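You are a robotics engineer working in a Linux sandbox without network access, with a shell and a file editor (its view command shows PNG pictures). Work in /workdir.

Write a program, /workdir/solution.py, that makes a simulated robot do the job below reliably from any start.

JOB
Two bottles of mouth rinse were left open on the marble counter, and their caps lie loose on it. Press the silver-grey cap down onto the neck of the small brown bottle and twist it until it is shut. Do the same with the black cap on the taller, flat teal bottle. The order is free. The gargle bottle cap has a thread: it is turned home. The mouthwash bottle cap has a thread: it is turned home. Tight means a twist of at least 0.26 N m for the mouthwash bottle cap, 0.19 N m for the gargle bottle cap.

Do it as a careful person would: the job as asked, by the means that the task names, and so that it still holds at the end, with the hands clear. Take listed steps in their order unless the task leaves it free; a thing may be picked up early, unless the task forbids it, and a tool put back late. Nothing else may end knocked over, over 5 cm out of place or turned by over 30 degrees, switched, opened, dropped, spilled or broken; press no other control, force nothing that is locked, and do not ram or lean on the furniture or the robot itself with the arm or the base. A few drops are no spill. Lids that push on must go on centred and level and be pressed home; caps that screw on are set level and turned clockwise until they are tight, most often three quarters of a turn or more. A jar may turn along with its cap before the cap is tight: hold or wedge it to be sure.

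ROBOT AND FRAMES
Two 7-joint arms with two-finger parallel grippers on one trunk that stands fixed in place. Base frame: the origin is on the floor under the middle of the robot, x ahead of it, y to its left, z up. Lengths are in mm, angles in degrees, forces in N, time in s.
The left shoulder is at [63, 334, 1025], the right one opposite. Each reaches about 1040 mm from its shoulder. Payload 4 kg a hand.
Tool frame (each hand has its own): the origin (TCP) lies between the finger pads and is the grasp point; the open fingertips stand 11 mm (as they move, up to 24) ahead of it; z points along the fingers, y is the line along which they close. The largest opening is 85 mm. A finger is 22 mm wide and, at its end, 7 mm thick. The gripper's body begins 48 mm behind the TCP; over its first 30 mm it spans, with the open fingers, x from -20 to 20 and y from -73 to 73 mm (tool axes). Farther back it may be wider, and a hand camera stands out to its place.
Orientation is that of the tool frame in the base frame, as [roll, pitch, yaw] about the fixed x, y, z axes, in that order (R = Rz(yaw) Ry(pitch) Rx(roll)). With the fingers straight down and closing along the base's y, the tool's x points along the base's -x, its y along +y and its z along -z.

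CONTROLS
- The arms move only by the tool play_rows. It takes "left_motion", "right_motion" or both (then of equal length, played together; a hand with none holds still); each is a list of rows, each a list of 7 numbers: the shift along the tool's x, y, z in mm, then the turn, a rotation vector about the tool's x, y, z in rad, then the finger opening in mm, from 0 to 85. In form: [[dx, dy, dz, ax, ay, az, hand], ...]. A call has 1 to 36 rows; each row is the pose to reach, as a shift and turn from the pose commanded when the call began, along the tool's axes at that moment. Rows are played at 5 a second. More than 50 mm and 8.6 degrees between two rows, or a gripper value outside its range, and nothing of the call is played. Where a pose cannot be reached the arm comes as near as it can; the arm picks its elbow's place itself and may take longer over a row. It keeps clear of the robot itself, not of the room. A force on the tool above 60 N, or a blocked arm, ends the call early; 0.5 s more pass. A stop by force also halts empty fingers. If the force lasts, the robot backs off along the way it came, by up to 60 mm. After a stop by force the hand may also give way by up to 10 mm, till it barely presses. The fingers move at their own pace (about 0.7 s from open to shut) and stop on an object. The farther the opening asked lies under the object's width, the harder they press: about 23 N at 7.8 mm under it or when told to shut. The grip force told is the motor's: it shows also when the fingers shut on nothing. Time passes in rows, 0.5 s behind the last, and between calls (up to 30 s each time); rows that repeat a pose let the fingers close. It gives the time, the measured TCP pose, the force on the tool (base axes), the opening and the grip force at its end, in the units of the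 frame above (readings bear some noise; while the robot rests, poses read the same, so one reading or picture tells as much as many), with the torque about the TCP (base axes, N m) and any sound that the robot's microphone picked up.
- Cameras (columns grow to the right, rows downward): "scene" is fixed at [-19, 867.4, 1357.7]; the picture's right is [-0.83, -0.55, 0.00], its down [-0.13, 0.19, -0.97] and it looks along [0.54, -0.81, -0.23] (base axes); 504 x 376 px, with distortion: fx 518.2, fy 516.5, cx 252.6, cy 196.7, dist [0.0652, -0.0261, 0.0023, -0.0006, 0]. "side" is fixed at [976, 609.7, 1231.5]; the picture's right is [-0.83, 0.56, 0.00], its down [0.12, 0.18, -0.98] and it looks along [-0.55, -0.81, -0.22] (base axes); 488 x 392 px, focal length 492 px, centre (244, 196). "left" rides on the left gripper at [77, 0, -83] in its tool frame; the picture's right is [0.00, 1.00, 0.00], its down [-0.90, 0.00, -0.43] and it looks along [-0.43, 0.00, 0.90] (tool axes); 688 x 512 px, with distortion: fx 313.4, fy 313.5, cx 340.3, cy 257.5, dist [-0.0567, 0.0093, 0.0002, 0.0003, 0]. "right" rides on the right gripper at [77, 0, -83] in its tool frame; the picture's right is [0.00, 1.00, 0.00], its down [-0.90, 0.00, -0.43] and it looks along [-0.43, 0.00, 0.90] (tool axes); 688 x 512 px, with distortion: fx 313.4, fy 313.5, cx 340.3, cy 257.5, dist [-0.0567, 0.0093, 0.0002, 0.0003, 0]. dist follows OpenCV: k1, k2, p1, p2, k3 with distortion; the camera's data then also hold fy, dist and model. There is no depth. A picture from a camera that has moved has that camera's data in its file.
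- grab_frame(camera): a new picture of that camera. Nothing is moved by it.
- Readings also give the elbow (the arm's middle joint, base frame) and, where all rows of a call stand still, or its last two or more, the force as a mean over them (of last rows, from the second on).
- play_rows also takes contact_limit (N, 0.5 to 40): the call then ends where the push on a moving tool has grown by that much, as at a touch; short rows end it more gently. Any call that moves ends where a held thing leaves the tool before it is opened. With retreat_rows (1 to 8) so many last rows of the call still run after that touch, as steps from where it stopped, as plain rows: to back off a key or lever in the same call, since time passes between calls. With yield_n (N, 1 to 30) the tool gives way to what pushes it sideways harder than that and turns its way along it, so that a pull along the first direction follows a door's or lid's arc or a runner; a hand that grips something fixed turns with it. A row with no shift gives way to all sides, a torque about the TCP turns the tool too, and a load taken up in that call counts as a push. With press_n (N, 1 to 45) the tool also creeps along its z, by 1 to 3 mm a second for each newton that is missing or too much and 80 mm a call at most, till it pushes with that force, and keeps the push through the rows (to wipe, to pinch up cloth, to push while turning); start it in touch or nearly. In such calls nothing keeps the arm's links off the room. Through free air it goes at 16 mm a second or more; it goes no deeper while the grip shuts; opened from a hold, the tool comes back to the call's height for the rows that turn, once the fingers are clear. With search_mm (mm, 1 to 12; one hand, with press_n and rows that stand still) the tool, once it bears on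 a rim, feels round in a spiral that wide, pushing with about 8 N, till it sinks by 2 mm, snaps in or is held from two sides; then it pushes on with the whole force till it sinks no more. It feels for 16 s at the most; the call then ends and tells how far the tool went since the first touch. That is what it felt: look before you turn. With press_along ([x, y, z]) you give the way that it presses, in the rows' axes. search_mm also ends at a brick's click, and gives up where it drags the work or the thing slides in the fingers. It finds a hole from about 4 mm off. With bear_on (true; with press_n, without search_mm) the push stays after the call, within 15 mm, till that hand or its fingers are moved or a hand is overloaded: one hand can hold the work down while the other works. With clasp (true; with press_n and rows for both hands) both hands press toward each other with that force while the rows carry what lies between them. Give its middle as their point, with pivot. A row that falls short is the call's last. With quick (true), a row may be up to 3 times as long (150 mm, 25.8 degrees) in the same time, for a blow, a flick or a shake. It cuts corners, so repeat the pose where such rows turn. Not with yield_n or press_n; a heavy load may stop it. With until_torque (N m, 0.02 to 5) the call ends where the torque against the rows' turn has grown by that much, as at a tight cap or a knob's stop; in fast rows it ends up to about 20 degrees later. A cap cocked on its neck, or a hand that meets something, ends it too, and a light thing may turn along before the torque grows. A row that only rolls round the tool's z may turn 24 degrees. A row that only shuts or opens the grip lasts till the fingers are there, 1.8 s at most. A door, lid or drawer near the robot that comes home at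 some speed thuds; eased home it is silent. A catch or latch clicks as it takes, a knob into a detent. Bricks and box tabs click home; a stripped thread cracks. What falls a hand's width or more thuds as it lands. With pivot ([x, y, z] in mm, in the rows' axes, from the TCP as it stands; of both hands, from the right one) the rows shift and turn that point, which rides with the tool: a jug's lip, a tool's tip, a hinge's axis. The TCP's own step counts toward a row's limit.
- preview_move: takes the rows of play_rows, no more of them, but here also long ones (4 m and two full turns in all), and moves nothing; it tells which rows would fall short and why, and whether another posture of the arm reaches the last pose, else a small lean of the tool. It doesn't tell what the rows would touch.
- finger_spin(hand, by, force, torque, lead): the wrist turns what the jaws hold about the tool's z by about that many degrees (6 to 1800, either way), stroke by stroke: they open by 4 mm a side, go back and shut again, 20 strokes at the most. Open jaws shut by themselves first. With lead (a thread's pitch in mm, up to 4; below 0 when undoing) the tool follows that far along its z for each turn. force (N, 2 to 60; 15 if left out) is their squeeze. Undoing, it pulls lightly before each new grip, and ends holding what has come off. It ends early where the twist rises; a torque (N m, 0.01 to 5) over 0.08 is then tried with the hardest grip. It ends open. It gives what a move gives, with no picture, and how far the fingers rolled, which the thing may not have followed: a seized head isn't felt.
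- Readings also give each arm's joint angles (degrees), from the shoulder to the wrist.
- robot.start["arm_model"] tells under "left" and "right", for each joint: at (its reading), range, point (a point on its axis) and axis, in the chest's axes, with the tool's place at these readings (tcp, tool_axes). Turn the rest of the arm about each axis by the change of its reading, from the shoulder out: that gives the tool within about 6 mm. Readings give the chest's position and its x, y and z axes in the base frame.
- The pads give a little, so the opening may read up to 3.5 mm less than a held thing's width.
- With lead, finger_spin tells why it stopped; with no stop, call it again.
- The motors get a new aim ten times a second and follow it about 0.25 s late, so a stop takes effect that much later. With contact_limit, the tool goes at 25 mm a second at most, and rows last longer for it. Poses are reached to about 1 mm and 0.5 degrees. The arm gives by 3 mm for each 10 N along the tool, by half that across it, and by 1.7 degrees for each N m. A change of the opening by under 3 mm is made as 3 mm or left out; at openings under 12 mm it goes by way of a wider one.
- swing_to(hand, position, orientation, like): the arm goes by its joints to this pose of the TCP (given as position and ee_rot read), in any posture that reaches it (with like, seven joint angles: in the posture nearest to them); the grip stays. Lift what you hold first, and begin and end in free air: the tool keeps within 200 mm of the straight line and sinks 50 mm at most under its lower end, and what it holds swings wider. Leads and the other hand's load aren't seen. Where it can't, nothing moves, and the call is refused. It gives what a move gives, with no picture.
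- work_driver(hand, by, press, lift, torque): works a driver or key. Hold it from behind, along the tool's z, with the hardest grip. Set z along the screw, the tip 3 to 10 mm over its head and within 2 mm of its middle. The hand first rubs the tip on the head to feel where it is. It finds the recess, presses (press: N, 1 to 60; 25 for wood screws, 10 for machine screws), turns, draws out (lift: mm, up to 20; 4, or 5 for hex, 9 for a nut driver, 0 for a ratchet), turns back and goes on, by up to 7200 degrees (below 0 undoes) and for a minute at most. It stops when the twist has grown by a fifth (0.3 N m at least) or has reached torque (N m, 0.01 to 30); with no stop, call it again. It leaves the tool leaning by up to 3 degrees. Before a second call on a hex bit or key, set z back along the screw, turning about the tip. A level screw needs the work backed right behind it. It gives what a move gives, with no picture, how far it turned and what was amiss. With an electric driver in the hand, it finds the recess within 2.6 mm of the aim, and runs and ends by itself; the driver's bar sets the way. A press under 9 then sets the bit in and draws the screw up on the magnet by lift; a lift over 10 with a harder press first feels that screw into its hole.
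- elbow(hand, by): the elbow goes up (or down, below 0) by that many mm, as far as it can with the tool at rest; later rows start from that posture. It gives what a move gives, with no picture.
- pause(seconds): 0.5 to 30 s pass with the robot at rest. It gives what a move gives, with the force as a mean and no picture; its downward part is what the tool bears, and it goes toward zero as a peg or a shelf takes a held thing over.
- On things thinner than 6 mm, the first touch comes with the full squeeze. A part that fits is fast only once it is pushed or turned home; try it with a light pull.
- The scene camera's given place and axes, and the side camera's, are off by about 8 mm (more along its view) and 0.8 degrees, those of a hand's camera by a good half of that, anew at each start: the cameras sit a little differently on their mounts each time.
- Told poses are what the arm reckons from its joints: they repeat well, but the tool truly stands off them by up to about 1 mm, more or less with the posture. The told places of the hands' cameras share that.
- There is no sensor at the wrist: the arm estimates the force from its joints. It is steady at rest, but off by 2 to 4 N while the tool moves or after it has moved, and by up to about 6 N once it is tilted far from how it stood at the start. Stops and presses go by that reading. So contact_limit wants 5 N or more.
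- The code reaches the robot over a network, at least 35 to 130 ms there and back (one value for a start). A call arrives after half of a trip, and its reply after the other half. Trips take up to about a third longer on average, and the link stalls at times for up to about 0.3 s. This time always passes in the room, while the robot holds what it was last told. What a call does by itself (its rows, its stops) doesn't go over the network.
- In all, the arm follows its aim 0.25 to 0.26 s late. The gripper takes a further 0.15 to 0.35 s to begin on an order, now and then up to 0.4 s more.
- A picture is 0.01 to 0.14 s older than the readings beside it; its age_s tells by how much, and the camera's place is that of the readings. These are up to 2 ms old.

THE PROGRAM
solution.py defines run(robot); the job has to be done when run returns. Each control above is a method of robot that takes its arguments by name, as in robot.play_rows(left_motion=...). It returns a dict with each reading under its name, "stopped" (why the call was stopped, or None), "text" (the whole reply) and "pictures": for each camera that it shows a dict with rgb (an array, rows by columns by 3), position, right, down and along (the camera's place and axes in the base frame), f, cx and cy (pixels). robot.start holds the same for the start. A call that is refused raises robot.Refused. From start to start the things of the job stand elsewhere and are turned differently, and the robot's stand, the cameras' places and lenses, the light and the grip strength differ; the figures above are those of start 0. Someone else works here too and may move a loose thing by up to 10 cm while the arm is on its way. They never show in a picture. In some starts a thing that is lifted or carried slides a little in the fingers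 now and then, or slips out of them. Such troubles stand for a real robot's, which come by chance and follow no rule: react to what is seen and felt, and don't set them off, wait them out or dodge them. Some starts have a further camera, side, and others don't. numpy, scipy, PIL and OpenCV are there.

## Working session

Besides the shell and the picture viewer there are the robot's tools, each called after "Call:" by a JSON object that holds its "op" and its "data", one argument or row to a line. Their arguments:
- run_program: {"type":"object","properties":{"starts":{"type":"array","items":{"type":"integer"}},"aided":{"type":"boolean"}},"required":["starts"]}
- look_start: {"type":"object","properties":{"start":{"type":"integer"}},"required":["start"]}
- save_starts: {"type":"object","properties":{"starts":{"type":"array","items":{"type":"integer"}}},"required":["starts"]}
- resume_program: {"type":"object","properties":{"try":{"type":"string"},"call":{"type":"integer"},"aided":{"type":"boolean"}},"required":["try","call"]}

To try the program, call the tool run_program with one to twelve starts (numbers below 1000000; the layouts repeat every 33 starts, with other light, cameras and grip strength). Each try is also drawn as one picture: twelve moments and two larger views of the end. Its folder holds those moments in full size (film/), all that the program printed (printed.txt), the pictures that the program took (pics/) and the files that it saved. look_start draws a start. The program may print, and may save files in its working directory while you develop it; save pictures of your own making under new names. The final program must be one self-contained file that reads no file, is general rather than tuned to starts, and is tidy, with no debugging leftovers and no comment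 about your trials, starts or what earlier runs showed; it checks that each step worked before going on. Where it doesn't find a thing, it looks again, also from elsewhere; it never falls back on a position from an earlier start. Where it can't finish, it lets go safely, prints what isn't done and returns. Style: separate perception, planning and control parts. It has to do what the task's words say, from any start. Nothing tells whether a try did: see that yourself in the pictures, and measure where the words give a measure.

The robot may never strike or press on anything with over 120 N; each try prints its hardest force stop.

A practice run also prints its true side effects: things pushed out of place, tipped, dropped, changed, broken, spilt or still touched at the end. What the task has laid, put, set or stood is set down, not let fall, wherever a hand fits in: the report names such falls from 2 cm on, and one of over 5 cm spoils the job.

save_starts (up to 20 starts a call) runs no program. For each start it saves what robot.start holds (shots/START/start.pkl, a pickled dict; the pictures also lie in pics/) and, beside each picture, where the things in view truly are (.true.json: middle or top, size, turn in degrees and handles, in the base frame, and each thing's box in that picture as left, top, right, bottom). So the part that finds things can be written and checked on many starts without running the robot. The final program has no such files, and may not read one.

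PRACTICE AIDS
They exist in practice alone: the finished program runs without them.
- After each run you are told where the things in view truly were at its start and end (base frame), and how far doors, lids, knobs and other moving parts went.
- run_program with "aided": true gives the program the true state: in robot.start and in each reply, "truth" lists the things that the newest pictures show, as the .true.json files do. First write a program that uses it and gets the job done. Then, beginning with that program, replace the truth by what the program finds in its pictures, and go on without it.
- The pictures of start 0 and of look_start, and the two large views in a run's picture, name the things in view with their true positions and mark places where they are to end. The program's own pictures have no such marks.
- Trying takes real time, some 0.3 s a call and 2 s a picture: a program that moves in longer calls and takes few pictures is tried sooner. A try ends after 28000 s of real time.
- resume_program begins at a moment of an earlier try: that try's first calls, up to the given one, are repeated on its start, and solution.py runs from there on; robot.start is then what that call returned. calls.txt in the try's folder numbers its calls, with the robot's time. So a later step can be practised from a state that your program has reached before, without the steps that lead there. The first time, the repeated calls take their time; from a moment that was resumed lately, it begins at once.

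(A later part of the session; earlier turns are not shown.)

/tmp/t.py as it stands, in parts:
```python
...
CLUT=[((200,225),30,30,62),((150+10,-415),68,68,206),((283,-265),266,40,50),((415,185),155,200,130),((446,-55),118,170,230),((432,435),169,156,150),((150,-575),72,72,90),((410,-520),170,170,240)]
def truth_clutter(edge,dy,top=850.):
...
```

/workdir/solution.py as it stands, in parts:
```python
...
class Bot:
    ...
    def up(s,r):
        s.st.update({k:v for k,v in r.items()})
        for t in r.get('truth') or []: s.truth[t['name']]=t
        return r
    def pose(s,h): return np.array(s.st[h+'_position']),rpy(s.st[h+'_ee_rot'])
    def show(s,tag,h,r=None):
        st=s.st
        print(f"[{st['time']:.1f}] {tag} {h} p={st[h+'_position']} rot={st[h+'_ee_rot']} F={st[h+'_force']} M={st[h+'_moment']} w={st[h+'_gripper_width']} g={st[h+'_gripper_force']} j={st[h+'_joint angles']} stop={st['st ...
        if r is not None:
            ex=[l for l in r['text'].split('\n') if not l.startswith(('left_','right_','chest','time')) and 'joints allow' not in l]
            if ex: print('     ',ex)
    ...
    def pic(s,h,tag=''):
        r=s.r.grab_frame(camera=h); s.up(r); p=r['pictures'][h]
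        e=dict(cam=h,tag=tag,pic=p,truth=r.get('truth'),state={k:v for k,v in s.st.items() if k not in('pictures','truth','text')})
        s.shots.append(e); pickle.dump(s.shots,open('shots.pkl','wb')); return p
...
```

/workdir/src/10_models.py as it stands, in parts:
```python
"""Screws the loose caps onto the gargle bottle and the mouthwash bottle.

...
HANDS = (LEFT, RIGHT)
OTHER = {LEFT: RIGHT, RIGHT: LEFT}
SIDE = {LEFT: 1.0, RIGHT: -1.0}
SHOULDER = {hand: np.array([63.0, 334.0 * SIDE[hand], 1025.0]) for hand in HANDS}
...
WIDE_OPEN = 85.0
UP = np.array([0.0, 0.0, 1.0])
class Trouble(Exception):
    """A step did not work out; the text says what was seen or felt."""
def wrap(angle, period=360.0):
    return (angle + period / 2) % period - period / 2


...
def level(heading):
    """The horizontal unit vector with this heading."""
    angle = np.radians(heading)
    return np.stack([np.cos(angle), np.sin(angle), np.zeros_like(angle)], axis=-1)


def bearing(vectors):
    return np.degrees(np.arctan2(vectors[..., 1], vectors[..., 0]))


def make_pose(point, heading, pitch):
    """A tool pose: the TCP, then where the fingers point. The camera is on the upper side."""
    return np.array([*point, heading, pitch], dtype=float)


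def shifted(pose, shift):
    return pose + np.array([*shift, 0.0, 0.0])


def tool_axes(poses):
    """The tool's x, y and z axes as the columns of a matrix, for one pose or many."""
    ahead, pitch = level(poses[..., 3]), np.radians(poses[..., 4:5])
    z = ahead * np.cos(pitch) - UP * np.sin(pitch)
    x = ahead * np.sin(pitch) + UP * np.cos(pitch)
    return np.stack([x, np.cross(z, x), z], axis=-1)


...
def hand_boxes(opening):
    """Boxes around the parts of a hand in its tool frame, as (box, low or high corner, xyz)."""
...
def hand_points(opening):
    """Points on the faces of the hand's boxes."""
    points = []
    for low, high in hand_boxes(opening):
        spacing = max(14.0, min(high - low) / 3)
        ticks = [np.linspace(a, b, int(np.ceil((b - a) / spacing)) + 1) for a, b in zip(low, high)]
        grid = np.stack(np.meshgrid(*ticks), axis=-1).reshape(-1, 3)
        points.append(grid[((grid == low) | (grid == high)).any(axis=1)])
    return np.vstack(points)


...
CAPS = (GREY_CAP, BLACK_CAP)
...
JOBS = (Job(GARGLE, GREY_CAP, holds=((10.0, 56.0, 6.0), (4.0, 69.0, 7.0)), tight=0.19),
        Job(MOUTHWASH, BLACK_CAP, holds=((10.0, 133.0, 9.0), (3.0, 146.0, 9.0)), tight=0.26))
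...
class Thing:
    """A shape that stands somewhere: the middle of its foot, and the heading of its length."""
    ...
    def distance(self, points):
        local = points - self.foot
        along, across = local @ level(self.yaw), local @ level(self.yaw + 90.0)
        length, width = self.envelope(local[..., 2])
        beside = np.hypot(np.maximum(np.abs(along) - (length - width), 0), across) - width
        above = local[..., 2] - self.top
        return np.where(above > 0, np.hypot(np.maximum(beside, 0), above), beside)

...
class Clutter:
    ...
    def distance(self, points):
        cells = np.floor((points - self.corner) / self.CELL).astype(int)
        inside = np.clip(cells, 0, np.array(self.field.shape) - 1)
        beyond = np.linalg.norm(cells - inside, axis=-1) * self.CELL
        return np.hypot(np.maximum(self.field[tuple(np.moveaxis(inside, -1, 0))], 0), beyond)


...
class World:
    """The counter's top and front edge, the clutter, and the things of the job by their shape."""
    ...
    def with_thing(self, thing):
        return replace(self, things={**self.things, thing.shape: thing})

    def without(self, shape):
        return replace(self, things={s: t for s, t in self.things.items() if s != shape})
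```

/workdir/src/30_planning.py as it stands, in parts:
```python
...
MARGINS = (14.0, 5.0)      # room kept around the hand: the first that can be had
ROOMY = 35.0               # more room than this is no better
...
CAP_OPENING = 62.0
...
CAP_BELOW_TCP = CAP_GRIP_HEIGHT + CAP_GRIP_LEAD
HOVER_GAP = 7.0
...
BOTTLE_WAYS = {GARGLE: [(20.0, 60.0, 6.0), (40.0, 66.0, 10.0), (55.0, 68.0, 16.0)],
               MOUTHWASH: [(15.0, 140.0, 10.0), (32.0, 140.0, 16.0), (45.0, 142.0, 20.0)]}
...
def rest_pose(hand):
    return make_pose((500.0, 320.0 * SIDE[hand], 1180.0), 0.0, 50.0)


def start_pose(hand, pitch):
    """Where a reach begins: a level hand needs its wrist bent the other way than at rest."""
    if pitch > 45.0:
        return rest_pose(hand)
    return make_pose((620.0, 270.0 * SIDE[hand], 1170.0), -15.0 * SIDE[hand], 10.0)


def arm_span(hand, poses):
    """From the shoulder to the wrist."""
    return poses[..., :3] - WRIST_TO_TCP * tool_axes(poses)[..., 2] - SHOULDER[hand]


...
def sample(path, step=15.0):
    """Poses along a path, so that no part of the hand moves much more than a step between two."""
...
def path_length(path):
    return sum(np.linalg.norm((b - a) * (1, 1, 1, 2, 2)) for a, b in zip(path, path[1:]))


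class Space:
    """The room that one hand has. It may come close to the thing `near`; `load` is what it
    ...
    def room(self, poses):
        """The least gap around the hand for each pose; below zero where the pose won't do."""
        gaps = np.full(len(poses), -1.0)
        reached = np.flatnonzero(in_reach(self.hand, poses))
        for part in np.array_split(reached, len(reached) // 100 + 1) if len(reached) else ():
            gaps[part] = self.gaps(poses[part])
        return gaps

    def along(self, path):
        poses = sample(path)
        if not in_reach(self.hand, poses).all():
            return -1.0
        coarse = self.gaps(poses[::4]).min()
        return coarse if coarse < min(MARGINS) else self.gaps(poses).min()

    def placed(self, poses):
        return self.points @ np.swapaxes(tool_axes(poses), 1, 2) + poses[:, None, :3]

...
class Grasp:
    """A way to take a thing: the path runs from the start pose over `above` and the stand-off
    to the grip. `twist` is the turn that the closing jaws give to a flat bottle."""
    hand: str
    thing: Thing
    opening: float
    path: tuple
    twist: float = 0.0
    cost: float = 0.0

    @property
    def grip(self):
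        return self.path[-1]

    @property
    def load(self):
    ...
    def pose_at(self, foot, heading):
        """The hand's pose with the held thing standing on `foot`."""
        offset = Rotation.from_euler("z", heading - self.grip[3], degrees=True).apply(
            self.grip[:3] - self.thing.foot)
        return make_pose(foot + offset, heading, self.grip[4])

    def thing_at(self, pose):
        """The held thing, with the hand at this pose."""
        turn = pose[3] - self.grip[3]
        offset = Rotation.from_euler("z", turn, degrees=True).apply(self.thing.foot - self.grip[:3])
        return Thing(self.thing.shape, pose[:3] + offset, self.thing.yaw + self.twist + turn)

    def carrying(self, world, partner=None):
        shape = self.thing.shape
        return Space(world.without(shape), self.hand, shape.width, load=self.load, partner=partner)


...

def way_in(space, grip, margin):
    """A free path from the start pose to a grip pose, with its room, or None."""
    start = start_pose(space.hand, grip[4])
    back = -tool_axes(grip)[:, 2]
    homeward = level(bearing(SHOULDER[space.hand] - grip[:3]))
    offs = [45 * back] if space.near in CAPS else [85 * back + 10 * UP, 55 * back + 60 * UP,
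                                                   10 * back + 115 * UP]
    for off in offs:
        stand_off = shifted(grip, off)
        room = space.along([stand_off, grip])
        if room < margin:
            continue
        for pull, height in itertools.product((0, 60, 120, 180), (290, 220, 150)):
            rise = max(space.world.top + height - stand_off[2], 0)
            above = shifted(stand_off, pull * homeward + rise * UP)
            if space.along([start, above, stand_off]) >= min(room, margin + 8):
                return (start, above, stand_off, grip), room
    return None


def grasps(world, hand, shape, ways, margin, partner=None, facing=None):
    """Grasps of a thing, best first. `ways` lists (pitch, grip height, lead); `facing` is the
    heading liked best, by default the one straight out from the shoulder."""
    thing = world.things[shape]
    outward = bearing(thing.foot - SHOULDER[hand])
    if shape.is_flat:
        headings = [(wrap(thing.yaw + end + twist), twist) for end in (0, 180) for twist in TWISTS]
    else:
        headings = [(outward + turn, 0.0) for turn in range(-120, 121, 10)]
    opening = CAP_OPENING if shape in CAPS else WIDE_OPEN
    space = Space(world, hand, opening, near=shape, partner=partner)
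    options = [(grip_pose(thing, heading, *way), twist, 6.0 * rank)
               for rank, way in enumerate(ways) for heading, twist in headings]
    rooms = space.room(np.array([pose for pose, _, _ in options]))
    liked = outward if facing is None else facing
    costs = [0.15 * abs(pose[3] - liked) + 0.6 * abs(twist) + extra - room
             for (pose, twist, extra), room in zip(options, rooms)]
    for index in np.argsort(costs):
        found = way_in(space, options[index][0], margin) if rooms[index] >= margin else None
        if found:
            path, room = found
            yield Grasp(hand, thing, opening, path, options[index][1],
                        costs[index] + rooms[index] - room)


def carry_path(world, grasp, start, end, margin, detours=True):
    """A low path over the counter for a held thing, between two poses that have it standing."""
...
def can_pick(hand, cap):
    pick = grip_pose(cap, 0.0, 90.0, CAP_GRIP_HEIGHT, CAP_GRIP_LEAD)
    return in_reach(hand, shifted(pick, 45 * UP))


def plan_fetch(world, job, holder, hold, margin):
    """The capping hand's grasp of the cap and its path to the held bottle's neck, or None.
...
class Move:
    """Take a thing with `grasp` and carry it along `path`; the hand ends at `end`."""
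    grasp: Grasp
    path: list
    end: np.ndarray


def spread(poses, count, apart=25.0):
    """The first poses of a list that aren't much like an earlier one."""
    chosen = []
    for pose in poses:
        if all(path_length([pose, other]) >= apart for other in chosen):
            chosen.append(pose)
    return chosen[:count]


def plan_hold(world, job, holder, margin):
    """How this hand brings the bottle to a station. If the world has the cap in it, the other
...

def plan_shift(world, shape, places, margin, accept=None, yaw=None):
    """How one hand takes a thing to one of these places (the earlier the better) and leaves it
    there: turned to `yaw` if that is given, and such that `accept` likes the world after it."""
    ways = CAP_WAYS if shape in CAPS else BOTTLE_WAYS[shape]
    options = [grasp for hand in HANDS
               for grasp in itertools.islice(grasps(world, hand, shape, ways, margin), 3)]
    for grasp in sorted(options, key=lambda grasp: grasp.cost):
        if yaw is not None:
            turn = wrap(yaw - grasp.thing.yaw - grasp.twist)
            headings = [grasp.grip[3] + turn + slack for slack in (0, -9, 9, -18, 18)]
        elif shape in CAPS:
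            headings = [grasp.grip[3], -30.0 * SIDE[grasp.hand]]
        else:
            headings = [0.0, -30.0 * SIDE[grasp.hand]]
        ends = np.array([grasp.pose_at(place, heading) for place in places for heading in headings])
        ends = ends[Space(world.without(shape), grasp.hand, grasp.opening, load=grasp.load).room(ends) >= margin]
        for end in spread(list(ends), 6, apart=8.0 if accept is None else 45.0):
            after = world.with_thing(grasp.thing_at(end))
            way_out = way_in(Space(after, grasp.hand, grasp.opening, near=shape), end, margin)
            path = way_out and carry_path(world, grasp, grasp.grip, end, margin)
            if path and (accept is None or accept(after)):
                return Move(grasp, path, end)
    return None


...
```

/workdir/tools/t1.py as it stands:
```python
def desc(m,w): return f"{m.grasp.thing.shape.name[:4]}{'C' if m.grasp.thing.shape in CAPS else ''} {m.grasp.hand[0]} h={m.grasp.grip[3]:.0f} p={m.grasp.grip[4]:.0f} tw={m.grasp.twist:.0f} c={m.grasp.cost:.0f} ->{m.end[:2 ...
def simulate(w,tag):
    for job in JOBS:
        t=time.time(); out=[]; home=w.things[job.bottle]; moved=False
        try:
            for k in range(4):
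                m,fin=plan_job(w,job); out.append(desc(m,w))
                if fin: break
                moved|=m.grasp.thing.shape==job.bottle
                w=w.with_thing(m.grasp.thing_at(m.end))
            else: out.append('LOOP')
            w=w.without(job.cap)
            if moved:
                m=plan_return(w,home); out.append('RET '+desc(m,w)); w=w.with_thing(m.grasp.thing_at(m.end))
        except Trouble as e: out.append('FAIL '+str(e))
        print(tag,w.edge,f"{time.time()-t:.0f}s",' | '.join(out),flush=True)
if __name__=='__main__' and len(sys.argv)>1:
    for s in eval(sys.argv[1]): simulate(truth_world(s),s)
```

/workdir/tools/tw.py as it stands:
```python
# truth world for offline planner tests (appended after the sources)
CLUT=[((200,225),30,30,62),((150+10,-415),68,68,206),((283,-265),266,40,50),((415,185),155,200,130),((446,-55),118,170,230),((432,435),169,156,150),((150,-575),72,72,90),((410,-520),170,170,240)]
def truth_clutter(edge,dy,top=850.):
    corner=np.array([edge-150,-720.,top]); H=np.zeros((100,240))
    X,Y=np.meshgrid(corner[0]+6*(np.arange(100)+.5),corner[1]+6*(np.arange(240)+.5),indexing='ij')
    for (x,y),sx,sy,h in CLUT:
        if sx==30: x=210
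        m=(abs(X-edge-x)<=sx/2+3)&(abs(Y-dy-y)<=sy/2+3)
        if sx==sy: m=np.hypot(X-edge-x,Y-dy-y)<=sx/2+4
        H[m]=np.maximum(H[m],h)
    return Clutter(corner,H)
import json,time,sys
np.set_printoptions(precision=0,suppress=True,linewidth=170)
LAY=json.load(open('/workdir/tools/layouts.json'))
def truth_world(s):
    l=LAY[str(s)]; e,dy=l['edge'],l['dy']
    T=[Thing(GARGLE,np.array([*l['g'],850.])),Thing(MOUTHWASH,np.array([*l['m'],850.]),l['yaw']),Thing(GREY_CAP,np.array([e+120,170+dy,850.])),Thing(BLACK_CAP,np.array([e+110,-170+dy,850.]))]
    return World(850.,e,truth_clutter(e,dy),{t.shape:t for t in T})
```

```bash
cd /workdir && python3 - <<'E'
p='src/30_planning.py'; s=open(p).read()
s=s.replace('''            for low, high in hand_boxes(opening):
                outside = np.maximum(np.maximum(low - local, local - high), 0)
                gaps = np.minimum(gaps, np.sqrt((outside ** 2).sum(-1).min(axis=1)) + 6.0)
''','''            lows, highs = np.swapaxes(hand_boxes(opening), 0, 1)
            close = ((local > lows.min(0) - ROOMY) & (local < highs.max(0) + ROOMY)).all(axis=-1)
            outside = np.maximum(np.maximum(lows - local[close][:, None], local[close][:, None] - highs), 0)
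            np.minimum.at(gaps, np.nonzero(close)[0], np.linalg.norm(outside, axis=-1).min(axis=1) + 6.0)
''')
s=s.replace('''    for index in np.argsort(costs):
        found =''','''    for index in np.argsort(costs)[:12]:
        found =''')
i=s.index('def plan_shift')
s=s[:i]+'''def plan_shift(world, shape, places, margin, headings, accept=None):
    """How one hand takes a thing to one of these places (the earlier the better) and leaves it
    there. `headings` gives a grasp's possible headings at the end; `accept` judges the result."""
    for way in CAP_WAYS if shape in CAPS else BOTTLE_WAYS[shape]:
        options = [grasp for hand in HANDS
                   for grasp in itertools.islice(grasps(world, hand, shape, [way], margin), 3)]
        for grasp in sorted(options, key=lambda grasp: grasp.cost):
            ends = np.array([grasp.pose_at(place, heading) for place in places for heading in headings(grasp)])
            ends = ends[Space(world.without(shape), grasp.hand, grasp.opening, load=grasp.load).room(ends) >= margin]
            for end in spread(ends, 4, apart=45.0 if accept else 8.0):
                after = world.with_thing(grasp.thing_at(end))
                way_out = way_in(Space(after, grasp.hand, grasp.opening, near=shape), end, margin)
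                path = way_out and carry_path(world, grasp, grasp.grip, end, margin)
                if path and (accept is None or accept(after)):
                    return Move(grasp, path, end)
    return None


def free_places(world, shape, insets, apart):
    """Places near the counter's edge and away from the other things, the nearest first."""
    places = [np.array([world.edge + inset, y, world.top])
              for inset in insets for y in np.arange(-330.0, 331.0, 30.0)]
    places = [place for place in places if world.clutter.distance(place + 15 * UP) > 50 and all(
        other.distance(place) > apart for other in world.without(shape).things.values())]
    return sorted(places, key=lambda place: np.linalg.norm(place - world.things[shape].foot))


def plan_cap_shift(world, job, hold, margin):
    """How the cap gets to where it is out of this hold's way, and can be fetched during it."""
    holder, cap = hold.grasp.hand, world.things[job.cap]
    swept = hold.grasp.carrying(world).placed(sample([*hold.grasp.path[2:], *hold.path], 30.0))
    held = hold.grasp.thing_at(hold.end)
    places = [place for place in free_places(world, job.cap, (45, 65, 90, 120), 65)
              if can_pick(OTHER[holder], replace(cap, foot=place + (12, 0, 0)))
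              and replace(cap, foot=place).distance(swept).min() > 2 * margin
              and held.distance(place) > 85]
    return places and plan_shift(
        world, job.cap, places, margin, lambda grasp: (grasp.grip[3], -30.0 * SIDE[grasp.hand]),
        lambda after: plan_fetch(after.with_thing(held), job, holder, hold.end, margin))


def plan_job(world, job):
    """The next move for a bottle that is still open, and whether it is the one for capping.
    Otherwise it puts the cap or the bottle where capping becomes possible."""
    cap, bare = world.things[job.cap], world.without(job.cap)
    capper = min(HANDS, key=lambda hand: np.linalg.norm(cap.foot - SHOULDER[hand]))
    holder = OTHER[capper]
    for margin in MARGINS:
        move = plan_hold(world, job, holder, margin) or plan_hold(world, job, capper, margin)
        if move:
            return move, True
        hold = plan_hold(bare, job, holder, margin)
        move = hold and plan_cap_shift(world, job, hold, margin)
        if move:
            return move, False
        here = world.things[job.bottle].foot
        places = [place for place in free_places(world, job.bottle, (90, 125, 160), 80)
                  if not hold or np.linalg.norm(place - here) > 50]
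        move = places and plan_shift(
            world, job.bottle, places, margin, lambda grasp: (-10.0 * SIDE[holder], -30.0 * SIDE[grasp.hand]),
            lambda after: plan_hold(after.without(job.cap), job, holder, margin))
        if move:
            return move, False
    raise Trouble(f"there is no room to take the {job.bottle.name} and its cap")


def plan_return(world, home):
    """The move that takes a bottle back to where it stood, or right next to that."""
    for margin, (reach, slack) in itertools.product(MARGINS, ((0, 0), (12, 10), (28, 18))):
        places = [home.foot] + [home.foot + reach * level(turn) for turn in np.arange(0.0, 360.0, 45.0) if reach]

        def headings(grasp):
            heading = grasp.grip[3] + wrap(home.yaw - grasp.thing.yaw - grasp.twist)
            return sorted({heading, heading - slack, heading + slack}, key=lambda h: abs(h - heading))

        move = plan_shift(world, home.shape, places, margin, headings)
        if move:
            return move
    raise Trouble(f"there is no room to put the {home.shape.name} back")

'''
s=s.replace('''        if all(path_length([pose, other]) >= apart for other in chosen):
            chosen.append(pose)
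    return chosen[:count]''','''        if len(chosen) < count and all(path_length([pose, other]) >= apart for other in chosen):
            chosen.append(pose)
    return chosen''')
open(p,'w').write(s)
E
cat src/10_models.py src/30_planning.py tools/tw.py tools/t1.py > /tmp/t.py && (OMP_NUM_THREADS=1 timeout 250 python3 /tmp/t.py '[0,3,4,5,6,8]' > /tmp/a.txt & OMP_NUM_THREADS=1 timeout 250 python3 /tmp/t.py '[13,14,16,17,18,19]' > /tmp/b.txt; wait; cat /tmp/a.txt /tmp/b.txt | grep -v 's garg r [^|]*$')
```

```text
0 540 2s mout r h=83 p=32 tw=0 c=-26 ->[147. -58.],-10 n=2 up=8 | mout l h=-10 p=10 tw=0 c=-32 ->[ 66. -82.],10 n=2 up=8 | RET mout r h=-10 p=32 tw=0 c=-30 ->[239. -69.],83 n=2 up=8
3 540.0 1s mout l h=-67 p=10 tw=8 c=-7 ->[ 56. -71.],-80 n=2 up=8
4 540.0 2s mout l h=-56 p=32 tw=0 c=-30 ->[147. -58.],-10 n=2 up=8 | mout l h=-10 p=10 tw=0 c=-32 ->[ 66. -82.],10 n=2 up=8 | RET mout l h=-10 p=32 tw=0 c=-32 ->[214. -38.],-56 n=2 up=8
5 590 4s moutC r h=-16 p=90 tw=0 c=-30 ->[  65. -330.],30 n=2 up=8 | mout l h=-29 p=10 tw=0 c=-35 ->[  68. -194.],-40 n=2 up=8
6 540.0 2s mout l h=-70 p=15 tw=21 c=1 ->[ 150. -118.],-10 n=2 up=8 | mout l h=-10 p=10 tw=0 c=-31 ->[  67. -117.],-20 n=2 up=8 | RET mout l h=-10 p=32 tw=0 c=-31 ->[ 214. -102.],-81 n=2 up=8
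8 540.0 2s mout r h=53 p=15 tw=-21 c=-17 ->[150. -58.],-10 n=2 up=8 | mout l h=-10 p=10 tw=0 c=-32 ->[ 66. -82.],10 n=2 up=8 | RET mout r h=-10 p=32 tw=0 c=-30 ->[ 200. -126.],74 n=2 up=8
13 590 8s moutC r h=-16 p=90 tw=0 c=-30 ->[ 45. -90.],-16 n=2 up=8 | mout l h=26 p=10 tw=-21 c=-14 ->[  66. -222.],10 n=2 up=8
14 590 7s mout r h=59 p=15 tw=-8 c=-24 ->[150. -58.],-10 n=2 up=8 | moutC r h=-66 p=90 tw=0 c=-23 ->[  65. -330.],30 n=2 up=8 | mout l h=-10 p=10 tw=0 c=-32 ->[  67. -197.],-20 n=2 up=8 | RET mout r h=-10 p=32 tw=0 c=-30 ->[ 191. -130.],67 n=2 up=8
16 540.0 2s mout l h=-86 p=32 tw=0 c=-21 ->[ 147. -118.],-10 n=2 up=8 | mout l h=-10 p=10 tw=0 c=-31 ->[  67. -117.],-20 n=2 up=8 | RET mout l h=-10 p=32 tw=0 c=-31 ->[ 219. -132.],-86 n=2 up=8
17 590.0 0s mout l h=-38 p=10 tw=0 c=-34 ->[  40. -113.],-50 n=2 up=8
18 540.0 2s mout l h=-60 p=32 tw=0 c=-24 ->[147. -28.],-10 n=2 up=8 | mout l h=-10 p=10 tw=0 c=-32 ->[ 66. -82.],10 n=2 up=8 | RET mout l h=-10 p=32 tw=0 c=-32 ->[215. -26.],-60 n=2 up=8
19 590 38s mout r h=6 p=15 tw=0 c=-33 ->[150. -58.],-10 n=2 up=8 | moutC r h=-66 p=90 tw=0 c=-23 ->[  65. -330.],30 n=2 up=8 | mout l h=-10 p=10 tw=0 c=-32 ->[  67. -197.],-20 n=2 up=8 | RET mout l h=-10 p=15 tw=0 c=-32 ->[214. -50.],6 n=2 up=8
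```

```bash
cd /workdir && python3 - <<'E'
p='src/30_planning.py'; s=open(p).read()
i=s.index('def way_in'); j=s.index('def grasps')
s=s[:i]+'''def way_down(space, pose, margin):
    """A free path from the start pose to this one, from above, or None."""
    start = start_pose(space.hand, pose[4])
    homeward = level(bearing(SHOULDER[space.hand] - pose[:3]))
    for pull, height in itertools.product((0, 60, 120, 180), (290, 220, 150)):
        above = shifted(pose, pull * homeward + max(space.world.top + height - pose[2], 0) * UP)
        if space.along([above, pose]) >= margin and space.along([start, above]) >= margin:
            return [start, above, pose]
    return None


def way_in(space, grip, margin):
    """A free path from the start pose over a stand-off to a grip pose, with its room, or None."""
    back = -tool_axes(grip)[:, 2]
    offs = [(45, 0)] if space.near in CAPS else [(85, 10), (55, 60), (10, 115)]
    for behind, over in offs:
        stand_off = shifted(grip, behind * back + over * UP)
        room = space.along([stand_off, grip])
        path = room >= margin and way_down(space, stand_off, min(room, margin + 8))
        if path:
            return [*path, grip], room
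    return None


def way_out(space, pose, between_fingers):
    """A path back to the start pose, as free as can be had."""
    for margin in (*MARGINS, 0.0):
        if between_fingers:
            path = (way_in(space, pose, margin) or [None])[0]
        else:
            path = way_down(space, pose, margin)
        if path:
            return path[::-1]
    back = shifted(pose, -(30.0 if between_fingers else 0.0) * tool_axes(pose)[:, 2])
    homeward = level(bearing(SHOULDER[space.hand] - pose[:3]))
    above = shifted(back, 90 * homeward * (pose[4] > 60) + max(space.world.top + 270 - back[2], 0) * UP)
    return [pose, back, above, start_pose(space.hand, pose[4])]


'''+s[j:]
s=s.replace('''                way_out = way_in(Space(after, grasp.hand, grasp.opening, near=shape), end, margin)
                path = way_out and carry_path''','''                can_leave = way_in(Space(after, grasp.hand, grasp.opening, near=shape), end, margin)
                path = can_leave and carry_path''')
s=s.replace("    path: tuple\n","    path: list\n")
s=s.replace('''def arm_span(''','''def survey_poses(hand):
    side = SIDE[hand]
    return [make_pose((540, 150 * side, 1135), -10 * side, 40),
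            make_pose((640, 110 * side, 1150), 0, 65),
            make_pose((660, 290 * side, 1150), -60 * side, 50)]


def arm_span(''')
open(p,'w').write(s)
E
cat > src/40_control.py <<'E'

# ======================================================================================
# Control: the arms, the fingers and the cameras
# ======================================================================================

TRAVEL, CAREFUL, GENTLE = 170.0, 90.0, 55.0      # mean speeds in mm/s
ROWS_PER_SECOND, MAX_ROWS = 5, 36
TOUCH, BUMP = 6.0, 14.0                          # contact limits in N


class Arm:
    """One arm with its hand. `readings` is shared by both arms and kept up to date by each."""

    def __init__(self, robot, hand, readings):
        self.robot, self.hand, self.readings = robot, hand, readings
        self.opening = WIDE_OPEN
        self.heading = 0.0

    def read(self, name):
        return np.array(self.readings[f"{self.hand}_{name}"], dtype=float)

    @property
    def position(self):
        return self.read("position")

    @property
    def axes(self):
        return Rotation.from_euler("xyz", self.read("ee_rot"), degrees=True).as_matrix()

    @property
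    def pose(self):
        _, y, z = self.axes.T
        heading = self.heading + wrap(bearing(np.cross(UP, y)) - self.heading)
        return make_pose(self.position, heading, np.degrees(np.arctan2(-z[2], z @ level(heading))))

    @property
    def width(self):
        return float(self.read("gripper_width"))

    def call(self, control, **arguments):
        try:
            reply = getattr(self.robot, control)(**arguments)
        except self.robot.Refused as refusal:
            raise Trouble(f"the {self.hand} arm refused a move: {refusal}") from refusal
        self.readings.update(reply)
        return reply

    def play(self, steps, **options):
        """Plays rows, given as shift and turn in the tool's axes; the fingers keep their order."""
        rows = [[*map(float, step), float(self.opening)] for step in steps]
        return self.call("play_rows", **{f"{self.hand}_motion": rows}, **options)

    def swing(self, pose):
        """Goes by the joints, through free air, into the posture that has the elbow up."""
        angles = Rotation.from_matrix(tool_axes(pose)).as_euler("xyz", degrees=True)
        wrist_bend = 50.0 if pose[4] > 45.0 else -45.0
        self.call("swing_to", hand=self.hand, position=pose[:3].tolist(), orientation=angles.tolist(),
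                  like=[0.0, 10.0, 0.0, 100.0, 0.0, wrist_bend, 0.0])
        self.heading = pose[3]
        self.expect(pose)

    def steer(self, pose, speed=GENTLE, **options):
        """Moves straight to a pose, easing in and out. Returns why it stopped early, or None."""
        start, position, axes = self.pose, self.position, self.axes
        change = pose - start
        seconds = max(np.linalg.norm(change[:3]) / speed, np.linalg.norm(change[3:]) / min(0.3 * speed, 25.0))
        count = int(np.ceil(seconds * ROWS_PER_SECOND)) + 1
        if count > MAX_ROWS:
            return self.steer(start + change / 2, speed, **options) or self.steer(pose, speed, **options)
        shares = np.arange(1, count + 1) / count
        poses = start + (shares ** 2 * (3 - 2 * shares))[:, None] * change
        turns = Rotation.from_matrix(axes.T @ tool_axes(poses)).as_rotvec()
        reply = self.play(np.hstack([(poses[:, :3] - position) @ axes, turns]), **options)
        self.heading = (start[3] + pose[3]) / 2
        return reply["stopped"]

    def move(self, pose, speed=GENTLE, **options):
        stopped = self.steer(pose, speed, **options)
        if stopped:
            raise Trouble(f"the {self.hand} hand was stopped: {stopped}")
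        self.expect(pose)

    def follow(self, path, speed):
        for pose in path:
            if path_length([self.pose, pose]) > 1.5:
                self.move(pose, speed)

    def expect(self, pose):
        miss = pose - self.pose
        if np.linalg.norm(miss[:3]) > 9.0 or np.linalg.norm(miss[3:]) > 4.0:
            raise Trouble(f"the {self.hand} hand fell short of its aim by {np.linalg.norm(miss[:3]):.0f} mm")

    def set_fingers(self, opening):
        self.opening = opening
        self.play([np.zeros(6)])

    def holds(self, shape):
        return self.opening < shape.width and shape.width - 5.0 < self.width < shape.width + 4.0

    def grip(self, shape):
        self.set_fingers(0.0)
        if not self.holds(shape):
            self.play([np.zeros(6)] * 5)
        if not self.holds(shape):
            raise Trouble(f"the fingers shut to {self.width:.0f} mm, which isn't the {shape.name}")

    def picture(self):
        """A picture from the hand at rest, with the tool's position and axes."""
        self.call("pause", seconds=0.5)
        reply = self.robot.grab_frame(camera=self.hand)
        return reply["pictures"][self.hand], self.position, self.axes

E
cat > src/50_job.py <<'E'

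# ======================================================================================
# The job
# ======================================================================================

SEAT_FORCE = 8.0
THREAD_LEAD = 3.0
TORQUE_RESERVE = 0.25      # the torque that the arm tells is noisy
ROUNDS = 14


class Worker:
    def __init__(self, robot):
        readings = dict(robot.start)
        self.arms = {hand: Arm(robot, hand, readings) for hand in HANDS}
        self.eyes = Eyes()
        self.world = None
        self.grasps = {}       # hand: its grasp, from the first move till it has withdrawn
        self.homes = {}        # bottle: where it stood when it was first lifted
        self.shut = set()      # the jobs whose caps are on and tight

    # ---- looking ----

    def look(self, hand):
        return self.eyes.view(hand, *self.arms[hand].picture())

    def survey(self):
        views = []
        for hand, arm in self.arms.items():
            for pose in survey_poses(hand):
                arm.move(pose, TRAVEL)
                views.append(self.look(hand))
            arm.swing(rest_pose(hand))
        wanted = [job.bottle for job in JOBS] + [job.cap for job in JOBS if job not in self.shut]
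        self.world = self.eyes.survey(views, wanted, self.world)

    def aim(self, grasp):
        """Looks at the thing again and returns the grasp, set right by what is seen."""
        seen = self.eyes.track(self.look(grasp.hand), grasp.thing)
        if seen is None:
            raise Trouble(f"the {grasp.thing.shape.name} isn't where it was")
        self.world = self.world.with_thing(seen)
        change = np.array([*(seen.foot - grasp.thing.foot), seen.yaw - grasp.thing.yaw, 0.0])
        return replace(grasp, thing=seen, path=[*grasp.path[:-1], grasp.grip + change])

    # ---- taking, carrying and leaving ----

    def take(self, grasp):
        arm = self.arms[grasp.hand]
        start, above, stand_off, _ = grasp.path
        arm.swing(start)
        arm.set_fingers(grasp.opening)
        self.grasps[grasp.hand] = grasp
        arm.follow([above], TRAVEL)
        grasp = self.aim(grasp)
        arm.follow([stand_off], CAREFUL)
        for share in (0.5, 1.0):
            grasp = self.aim(grasp)
            arm.move(stand_off + share * (grasp.grip - stand_off), contact_limit=BUMP)
        grasp = self.grasps[grasp.hand] = self.aim(grasp)
        arm.follow([grasp.grip], GENTLE)
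        arm.grip(grasp.thing.shape)
        if grasp.thing.shape not in CAPS:
            self.homes.setdefault(grasp.thing.shape, grasp.thing)
        return grasp

    def carry(self, grasp, path, end):
        arm, shape = self.arms[grasp.hand], grasp.thing.shape
        for pose in path:
            arm.move(pose, GENTLE)
            if not arm.holds(shape):
                raise Trouble(f"the {shape.name} left the fingers")
        self.set_down(grasp)

    def set_down(self, grasp):
        """Lowers the held thing till it stands, and eases the fingers off it."""
        arm, shape = self.arms[grasp.hand], grasp.thing.shape
        pose = arm.pose
        pose[2] = grasp.grip[2] - 1.0
        arm.steer(pose, 12.0, contact_limit=TOUCH)
        arm.set_fingers(shape.width + 9.0)
        pose[2] = grasp.grip[2]
        arm.move(pose)
        self.world = self.world.with_thing(grasp.thing_at(pose))

    def withdraw(self, hand):
        """Sets down what the hand still holds, and takes it back to its rest."""
        arm, grasp = self.arms[hand], self.grasps.pop(hand, None)
        if grasp:
            shape = grasp.thing.shape
            if arm.holds(shape):
                self.set_down(grasp)
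            arm.set_fingers(grasp.opening)
            other = self.arms[OTHER[hand]]
            space = Space(self.world, hand, grasp.opening, shape, partner=(other.pose, round(other.width)))
            thing = self.world.things.get(shape)
            between = thing is not None and thing.distance(arm.position) < 25.0
            path = way_out(space, arm.pose, between)
            arm.follow(path[1:2], GENTLE)
            arm.follow(path[2:], TRAVEL)
        arm.swing(rest_pose(hand))
        arm.set_fingers(WIDE_OPEN)

    def shift(self, move):
        grasp = self.take(move.grasp)
        self.carry(grasp, [shifted(grasp.grip, move.path[0][:3] - move.grasp.grip[:3]), *move.path[1:]], move.end)
        return grasp

    # ---- capping ----

    def cap_bottle(self, job, move):
        holder, capper = move.grasp.hand, OTHER[move.grasp.hand]
        grasp = self.shift(move)
        self.arms[holder].grip(job.bottle)
        bottle = self.eyes.find_neck(self.look(holder), self.world.things[job.bottle])
        self.world = self.world.with_thing(bottle)
        for margin in MARGINS:
            fetch = plan_fetch(self.world, job, holder, self.arms[holder].pose, margin)
            if fetch:
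                break
        else:
            raise Trouble(f"there is no room to fetch the {job.cap.name}")
        cap_grasp, path = fetch
        cap_grasp = self.take(cap_grasp)
        self.arms[capper].follow([shifted(cap_grasp.grip, 12 * UP), *path[1:]], GENTLE)
        self.screw_on(job, holder, bottle)
        self.shut.add(job)
        self.world = self.world.without(job.cap)
        self.withdraw(capper)
        self.carry(grasp, move.path[::-1], grasp.grip)
        self.withdraw(holder)

    def centre_cap(self, job, holder, bottle):
        arm = self.arms[OTHER[holder]]
        target = bottle.foot + (bottle.shape.height + HOVER_GAP) * UP
        for _ in range(5):
            rim = self.eyes.find_rim(self.look(holder), job.cap, arm.position - CAP_BELOW_TCP * UP)
            if np.linalg.norm((target - rim)[:2]) < 0.9:
                return
            arm.move(shifted(arm.pose, target - rim))
        raise Trouble(f"the {job.cap.name} doesn't come to rest over the neck")

    def screw_on(self, job, holder, bottle):
        arm = self.arms[OTHER[holder]]
        self.centre_cap(job, holder, bottle)
        hover = arm.pose
        arm.play([np.zeros(6)] * 14, press_n=SEAT_FORCE)
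        self.look(holder)
        arm.play([(0, 0, 0, 0, 0, np.radians(turn)) for turn in range(10, 101, 10)], press_n=SEAT_FORCE)
        self.look(holder)
        arm.play([(0, 0, -lift, 0, 0, 0) for lift in range(1, 13)], contact_limit=12.0)
        self.look(holder)
        arm.play([np.zeros(6)] * 6, press_n=4)
        arm.call("finger_spin", hand=arm.hand, by=540, force=20, torque=job.tight + TORQUE_RESERVE, lead=THREAD_LEAD)
        self.look(holder)
        arm.set_fingers(CAP_OPENING)
        pose = arm.pose
        pose[2] = hover[2]
        arm.move(pose)

    # ---- the whole of it ----

    def step(self, job):
        if job not in self.shut:
            move, for_capping = plan_job(self.world, job)
            if for_capping:
                return self.cap_bottle(job, move)
        else:
            move = plan_return(self.world, self.homes[job.bottle])
        self.shift(move)
        self.withdraw(move.grasp.hand)

    def is_done(self, job):
        bottle, home = self.world.things.get(job.bottle), self.homes.get(job.bottle)
        return (job in self.shut and bottle is not None and np.linalg.norm(bottle.foot - home.foot) < 35.0
                and abs(wrap(bottle.yaw - home.yaw)) < 25.0)

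    def work(self):
        for hand, arm in self.arms.items():
            arm.swing(rest_pose(hand))
        for _ in range(ROUNDS):
            try:
                self.survey()
                left = [job for job in JOBS if not self.is_done(job)]
                if not left:
                    return
                self.step(left[0])
            except Trouble as trouble:
                print(f"{trouble}; looking again")
                for hand in list(self.grasps)[::-1]:
                    self.withdraw(hand)


def run(robot):
    Worker(robot).work()
E
cat > tools/dev.py <<'E'

# ---------------- development wrapper (never part of the final program) ----------------
import pickle, traceback
np.set_printoptions(precision=1, suppress=True, linewidth=200)
class _Spy:
    def __init__(s, robot):
        s._r = robot; s.start = robot.start; s.Refused = robot.Refused; s.truth = {}; s.n = 0; s.st = dict(robot.start)
        s.log = open('log.txt', 'w'); s.shots = open('shots.pkls', 'wb'); s._note(robot.start)
    def _note(s, r):
        for t in r.get('truth') or []: s.truth[t['name']] = t
    def __getattr__(s, name):
        def f(**kw):
            import inspect
            s.n += 1
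            where = '/'.join(fr.function for fr in inspect.stack(0)[1:12][::-1] if fr.function not in ('call', 'play', 'steer', 'work', 'run', '_run', 'step', 'picture', 'look', '<module>', 'move', 'f'))
            try: r = getattr(s._r, name)(**kw)
            except Exception as e:
                print(s.n, where, name, 'EXC', e, file=s.log, flush=True); raise
            s._note(r); s.st.update(r)
            if name == 'grab_frame':
                h = kw['camera']; p = dict(r['pictures'][h]); p['png'] = cv2.imencode('.png', p.pop('rgb'))[1]
                pickle.dump(dict(n=s.n, cam=h, tag=where, pic=p, truth=r.get('truth'), state={k: v for k, v in s.st.items() if k not in ('pictures', 'truth', 'text', 'arm_model')}), s.shots); s.shots.flush()
                tt = [f"{t['name'][:1]}{'C' if 'cap' in t['name'] else ''}{t['centre']}y{t.get('yaw')}t{t.get('tilt')}".replace('.0', '').replace(' ', '') for t in r.get('truth') or [] if t['name'].startswith(('gargle b', 'mouthwash'))]
                print(s.n, where, 'PIC', h, *tt, file=s.log, flush=True)
            elif name != 'pause':
                h = kw.get('hand') or ('left' if 'left_motion' in kw else 'right'); st = s.st
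                ex = [l for l in r['text'].split('\n') if not l.startswith(('left_', 'right_', 'chest', 'time')) and 'joints allow' not in l]
                o = {k: v for k, v in kw.items() if k in ('press_n', 'contact_limit', 'until_torque')}
                print(s.n, f"{st['time']:.0f}s", where, h[0], o or '', 'p', np.array(st[h + '_position']), 'F', np.array(st[h + '_force']), 'Mz', st[h + '_moment'][2], 'w', st[h + '_gripper_width'], 'j', np.round(st[h + '_joint angles']).astype(int), ex or '', file=s.log, flush=True)
            return r
        return f
_run = run
def run(robot):
    global SPY
    SPY = _Spy(robot)
    import builtins
    _p = builtins.print
    def pr(*a, **k):
        _p(*a, **k)
        if 'file' not in k: _p('>>>', *a, file=SPY.log, flush=True)
    globals()['print'] = pr
    _run(SPY)
E
cat > tools/truth_eyes.py <<'E'

class Eyes:
    def view(s, hand, picture, position, axes): return None
    def _thing(s, shape, old=None):
        t = SPY.truth[shape.name]; yaw = t['yaw'] if shape.is_flat else (old.yaw if old else 0.0)
        if old and shape.is_flat: yaw = old.yaw + wrap(yaw - old.yaw, 180)
        return Thing(shape, np.array([*t['centre'][:2], 850.0]), yaw)
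    def survey(s, views, wanted, old):
        c = SPY.truth['heated roller case']['centre']; edge, dy = c[0] - 415, c[1] - 185
        for w in wanted:
            if SPY.truth[w.name]['tilt'] > 10 or abs(SPY.truth[w.name]['foot_top_z'][0] - 850) > 5: raise SystemError(f'fallen {SPY.truth[w.name]}')
        return World(850.0, edge, truth_clutter(edge, dy), {w: s._thing(w, old and old.things.get(w)) for w in wanted})
    def track(s, view, thing):
        t = s._thing(thing.shape, thing)
        return t if np.linalg.norm(t.foot - thing.foot) < 10 else None
    def find_neck(s, view, bottle): return s._thing(bottle.shape, bottle)
    def find_rim(s, view, cap, guess): return np.array(SPY.truth[cap.name]['centre']) - 10 * UP
E
cat > tools/mk.sh <<'E'
#!/bin/bash
cd /workdir
case $1 in
 truth) (cat src/10_models.py; sed -n '/^CLUT/,/return Clutter/p' tools/tw.py; cat tools/truth_eyes.py src/30_planning.py src/40_control.py src/50_job.py tools/dev.py) > solution.py;;
 dev) cat src/*.py tools/dev.py > solution.py;;
 final) cat src/*.py > solution.py;;
esac
python3 -c "import ast;ast.parse(open('/workdir/solution.py').read())" && wc -l solution.py
E
chmod +x tools/mk.sh; tools/mk.sh truth
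```

```text
1013 solution.py
```

Call:
{"op": "run_program", "data": {
  "starts": [1],
  "aided": true
}}

```text
start 1: the program ran to its end; ended at 384 s after 215 calls; force stops 0; side effects: none; picture: runs/011_start1/film.png
truly, at the start (base frame, mm): gargle bottle middle [741.0, 80.0, 904.0], turned 149.0 degrees; mouthwash bottle middle [729.0, -41.0, 945.0], turned -2.0 degrees; gargle bottle cap middle [660.0, 170.0, 860.0], turned 180.0 degrees; heated roller middle [750.0, 225.0, 881.0], turned 180.0 degrees; mouthwash bottle cap middle [650.0, -170.0, 860.0], turned 180.0 degrees
truly, at the end (base frame, mm): gargle bottle middle [752.0, 79.0, 904.0], turned 154.0 degrees; mouthwash bottle middle [729.0, -41.0, 945.0], turned -4.0 degrees; developer bottle pump middle [695.0, -415.0, 1044.0], slid to -0.0 (shut 0.0, open 12.0); developer bottle middle [700.0, -415.0, 934.0], turned -90.0 degrees; mouthwash bottle cap middle [729.0, -41.0, 1050.0], turned -59.0 degrees; face towel middle [712.0, 403.0, 853.0], its own corners [[613.0, 506.0, 853.0], [607.0, 309.0, 853.0], [806.0, 302.0, 853.0], [812.0, 500.0, 853.0]], 100% lying open; heated roller middle [750.0, 225.0, 881.0], turned 180.0 degrees; gargle bottle cap middle [752.0, 79.0, 968.0], turned -144.0 degrees; straightener arm middle [816.0, -265.0, 897.0], turned to 9.0 degrees (shut 0.0, open 9.0); gargling cup middle [690.0, -575.0, 895.0], turned 180.0 degrees
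truly, parts that move: developer bottle pump slides from 0 (shut) to 12 (open) mm: -0 at the start, -0 to -0 on the way, -0 at the end; straightener arm turns from 0 (shut) to 9 (open) degrees: 9 at the start, 9 to 9 on the way, 9 at the end; roller case button slides from 0 (shut) to 2 (open) mm: -0 at the start, -0 to -0 on the way, -0 at the end; roller case lid turns from 0 (shut) to 100 (open) degrees: -0 at the start, -0 to -0 on the way, -0 at the end; facial steamer switch turns from -7 (shut) to 7 (open) degrees: -7 at the start, -7 to -7 on the way, -7 at the end; wax warmer dial turns from 0 (shut) to 180 (open) degrees: 0 at the start, 0 to 0 on the way, 0 at the end; towel warmer button slides from 0 (shut) to 2 (open) mm: -0 at the start, -0 to -0 on the way, -0 at the end; kettle lid turns from 0 (shut) to 82 (open) degrees: -0 at the start, -0 to -0 on the way, -0 at the end
```

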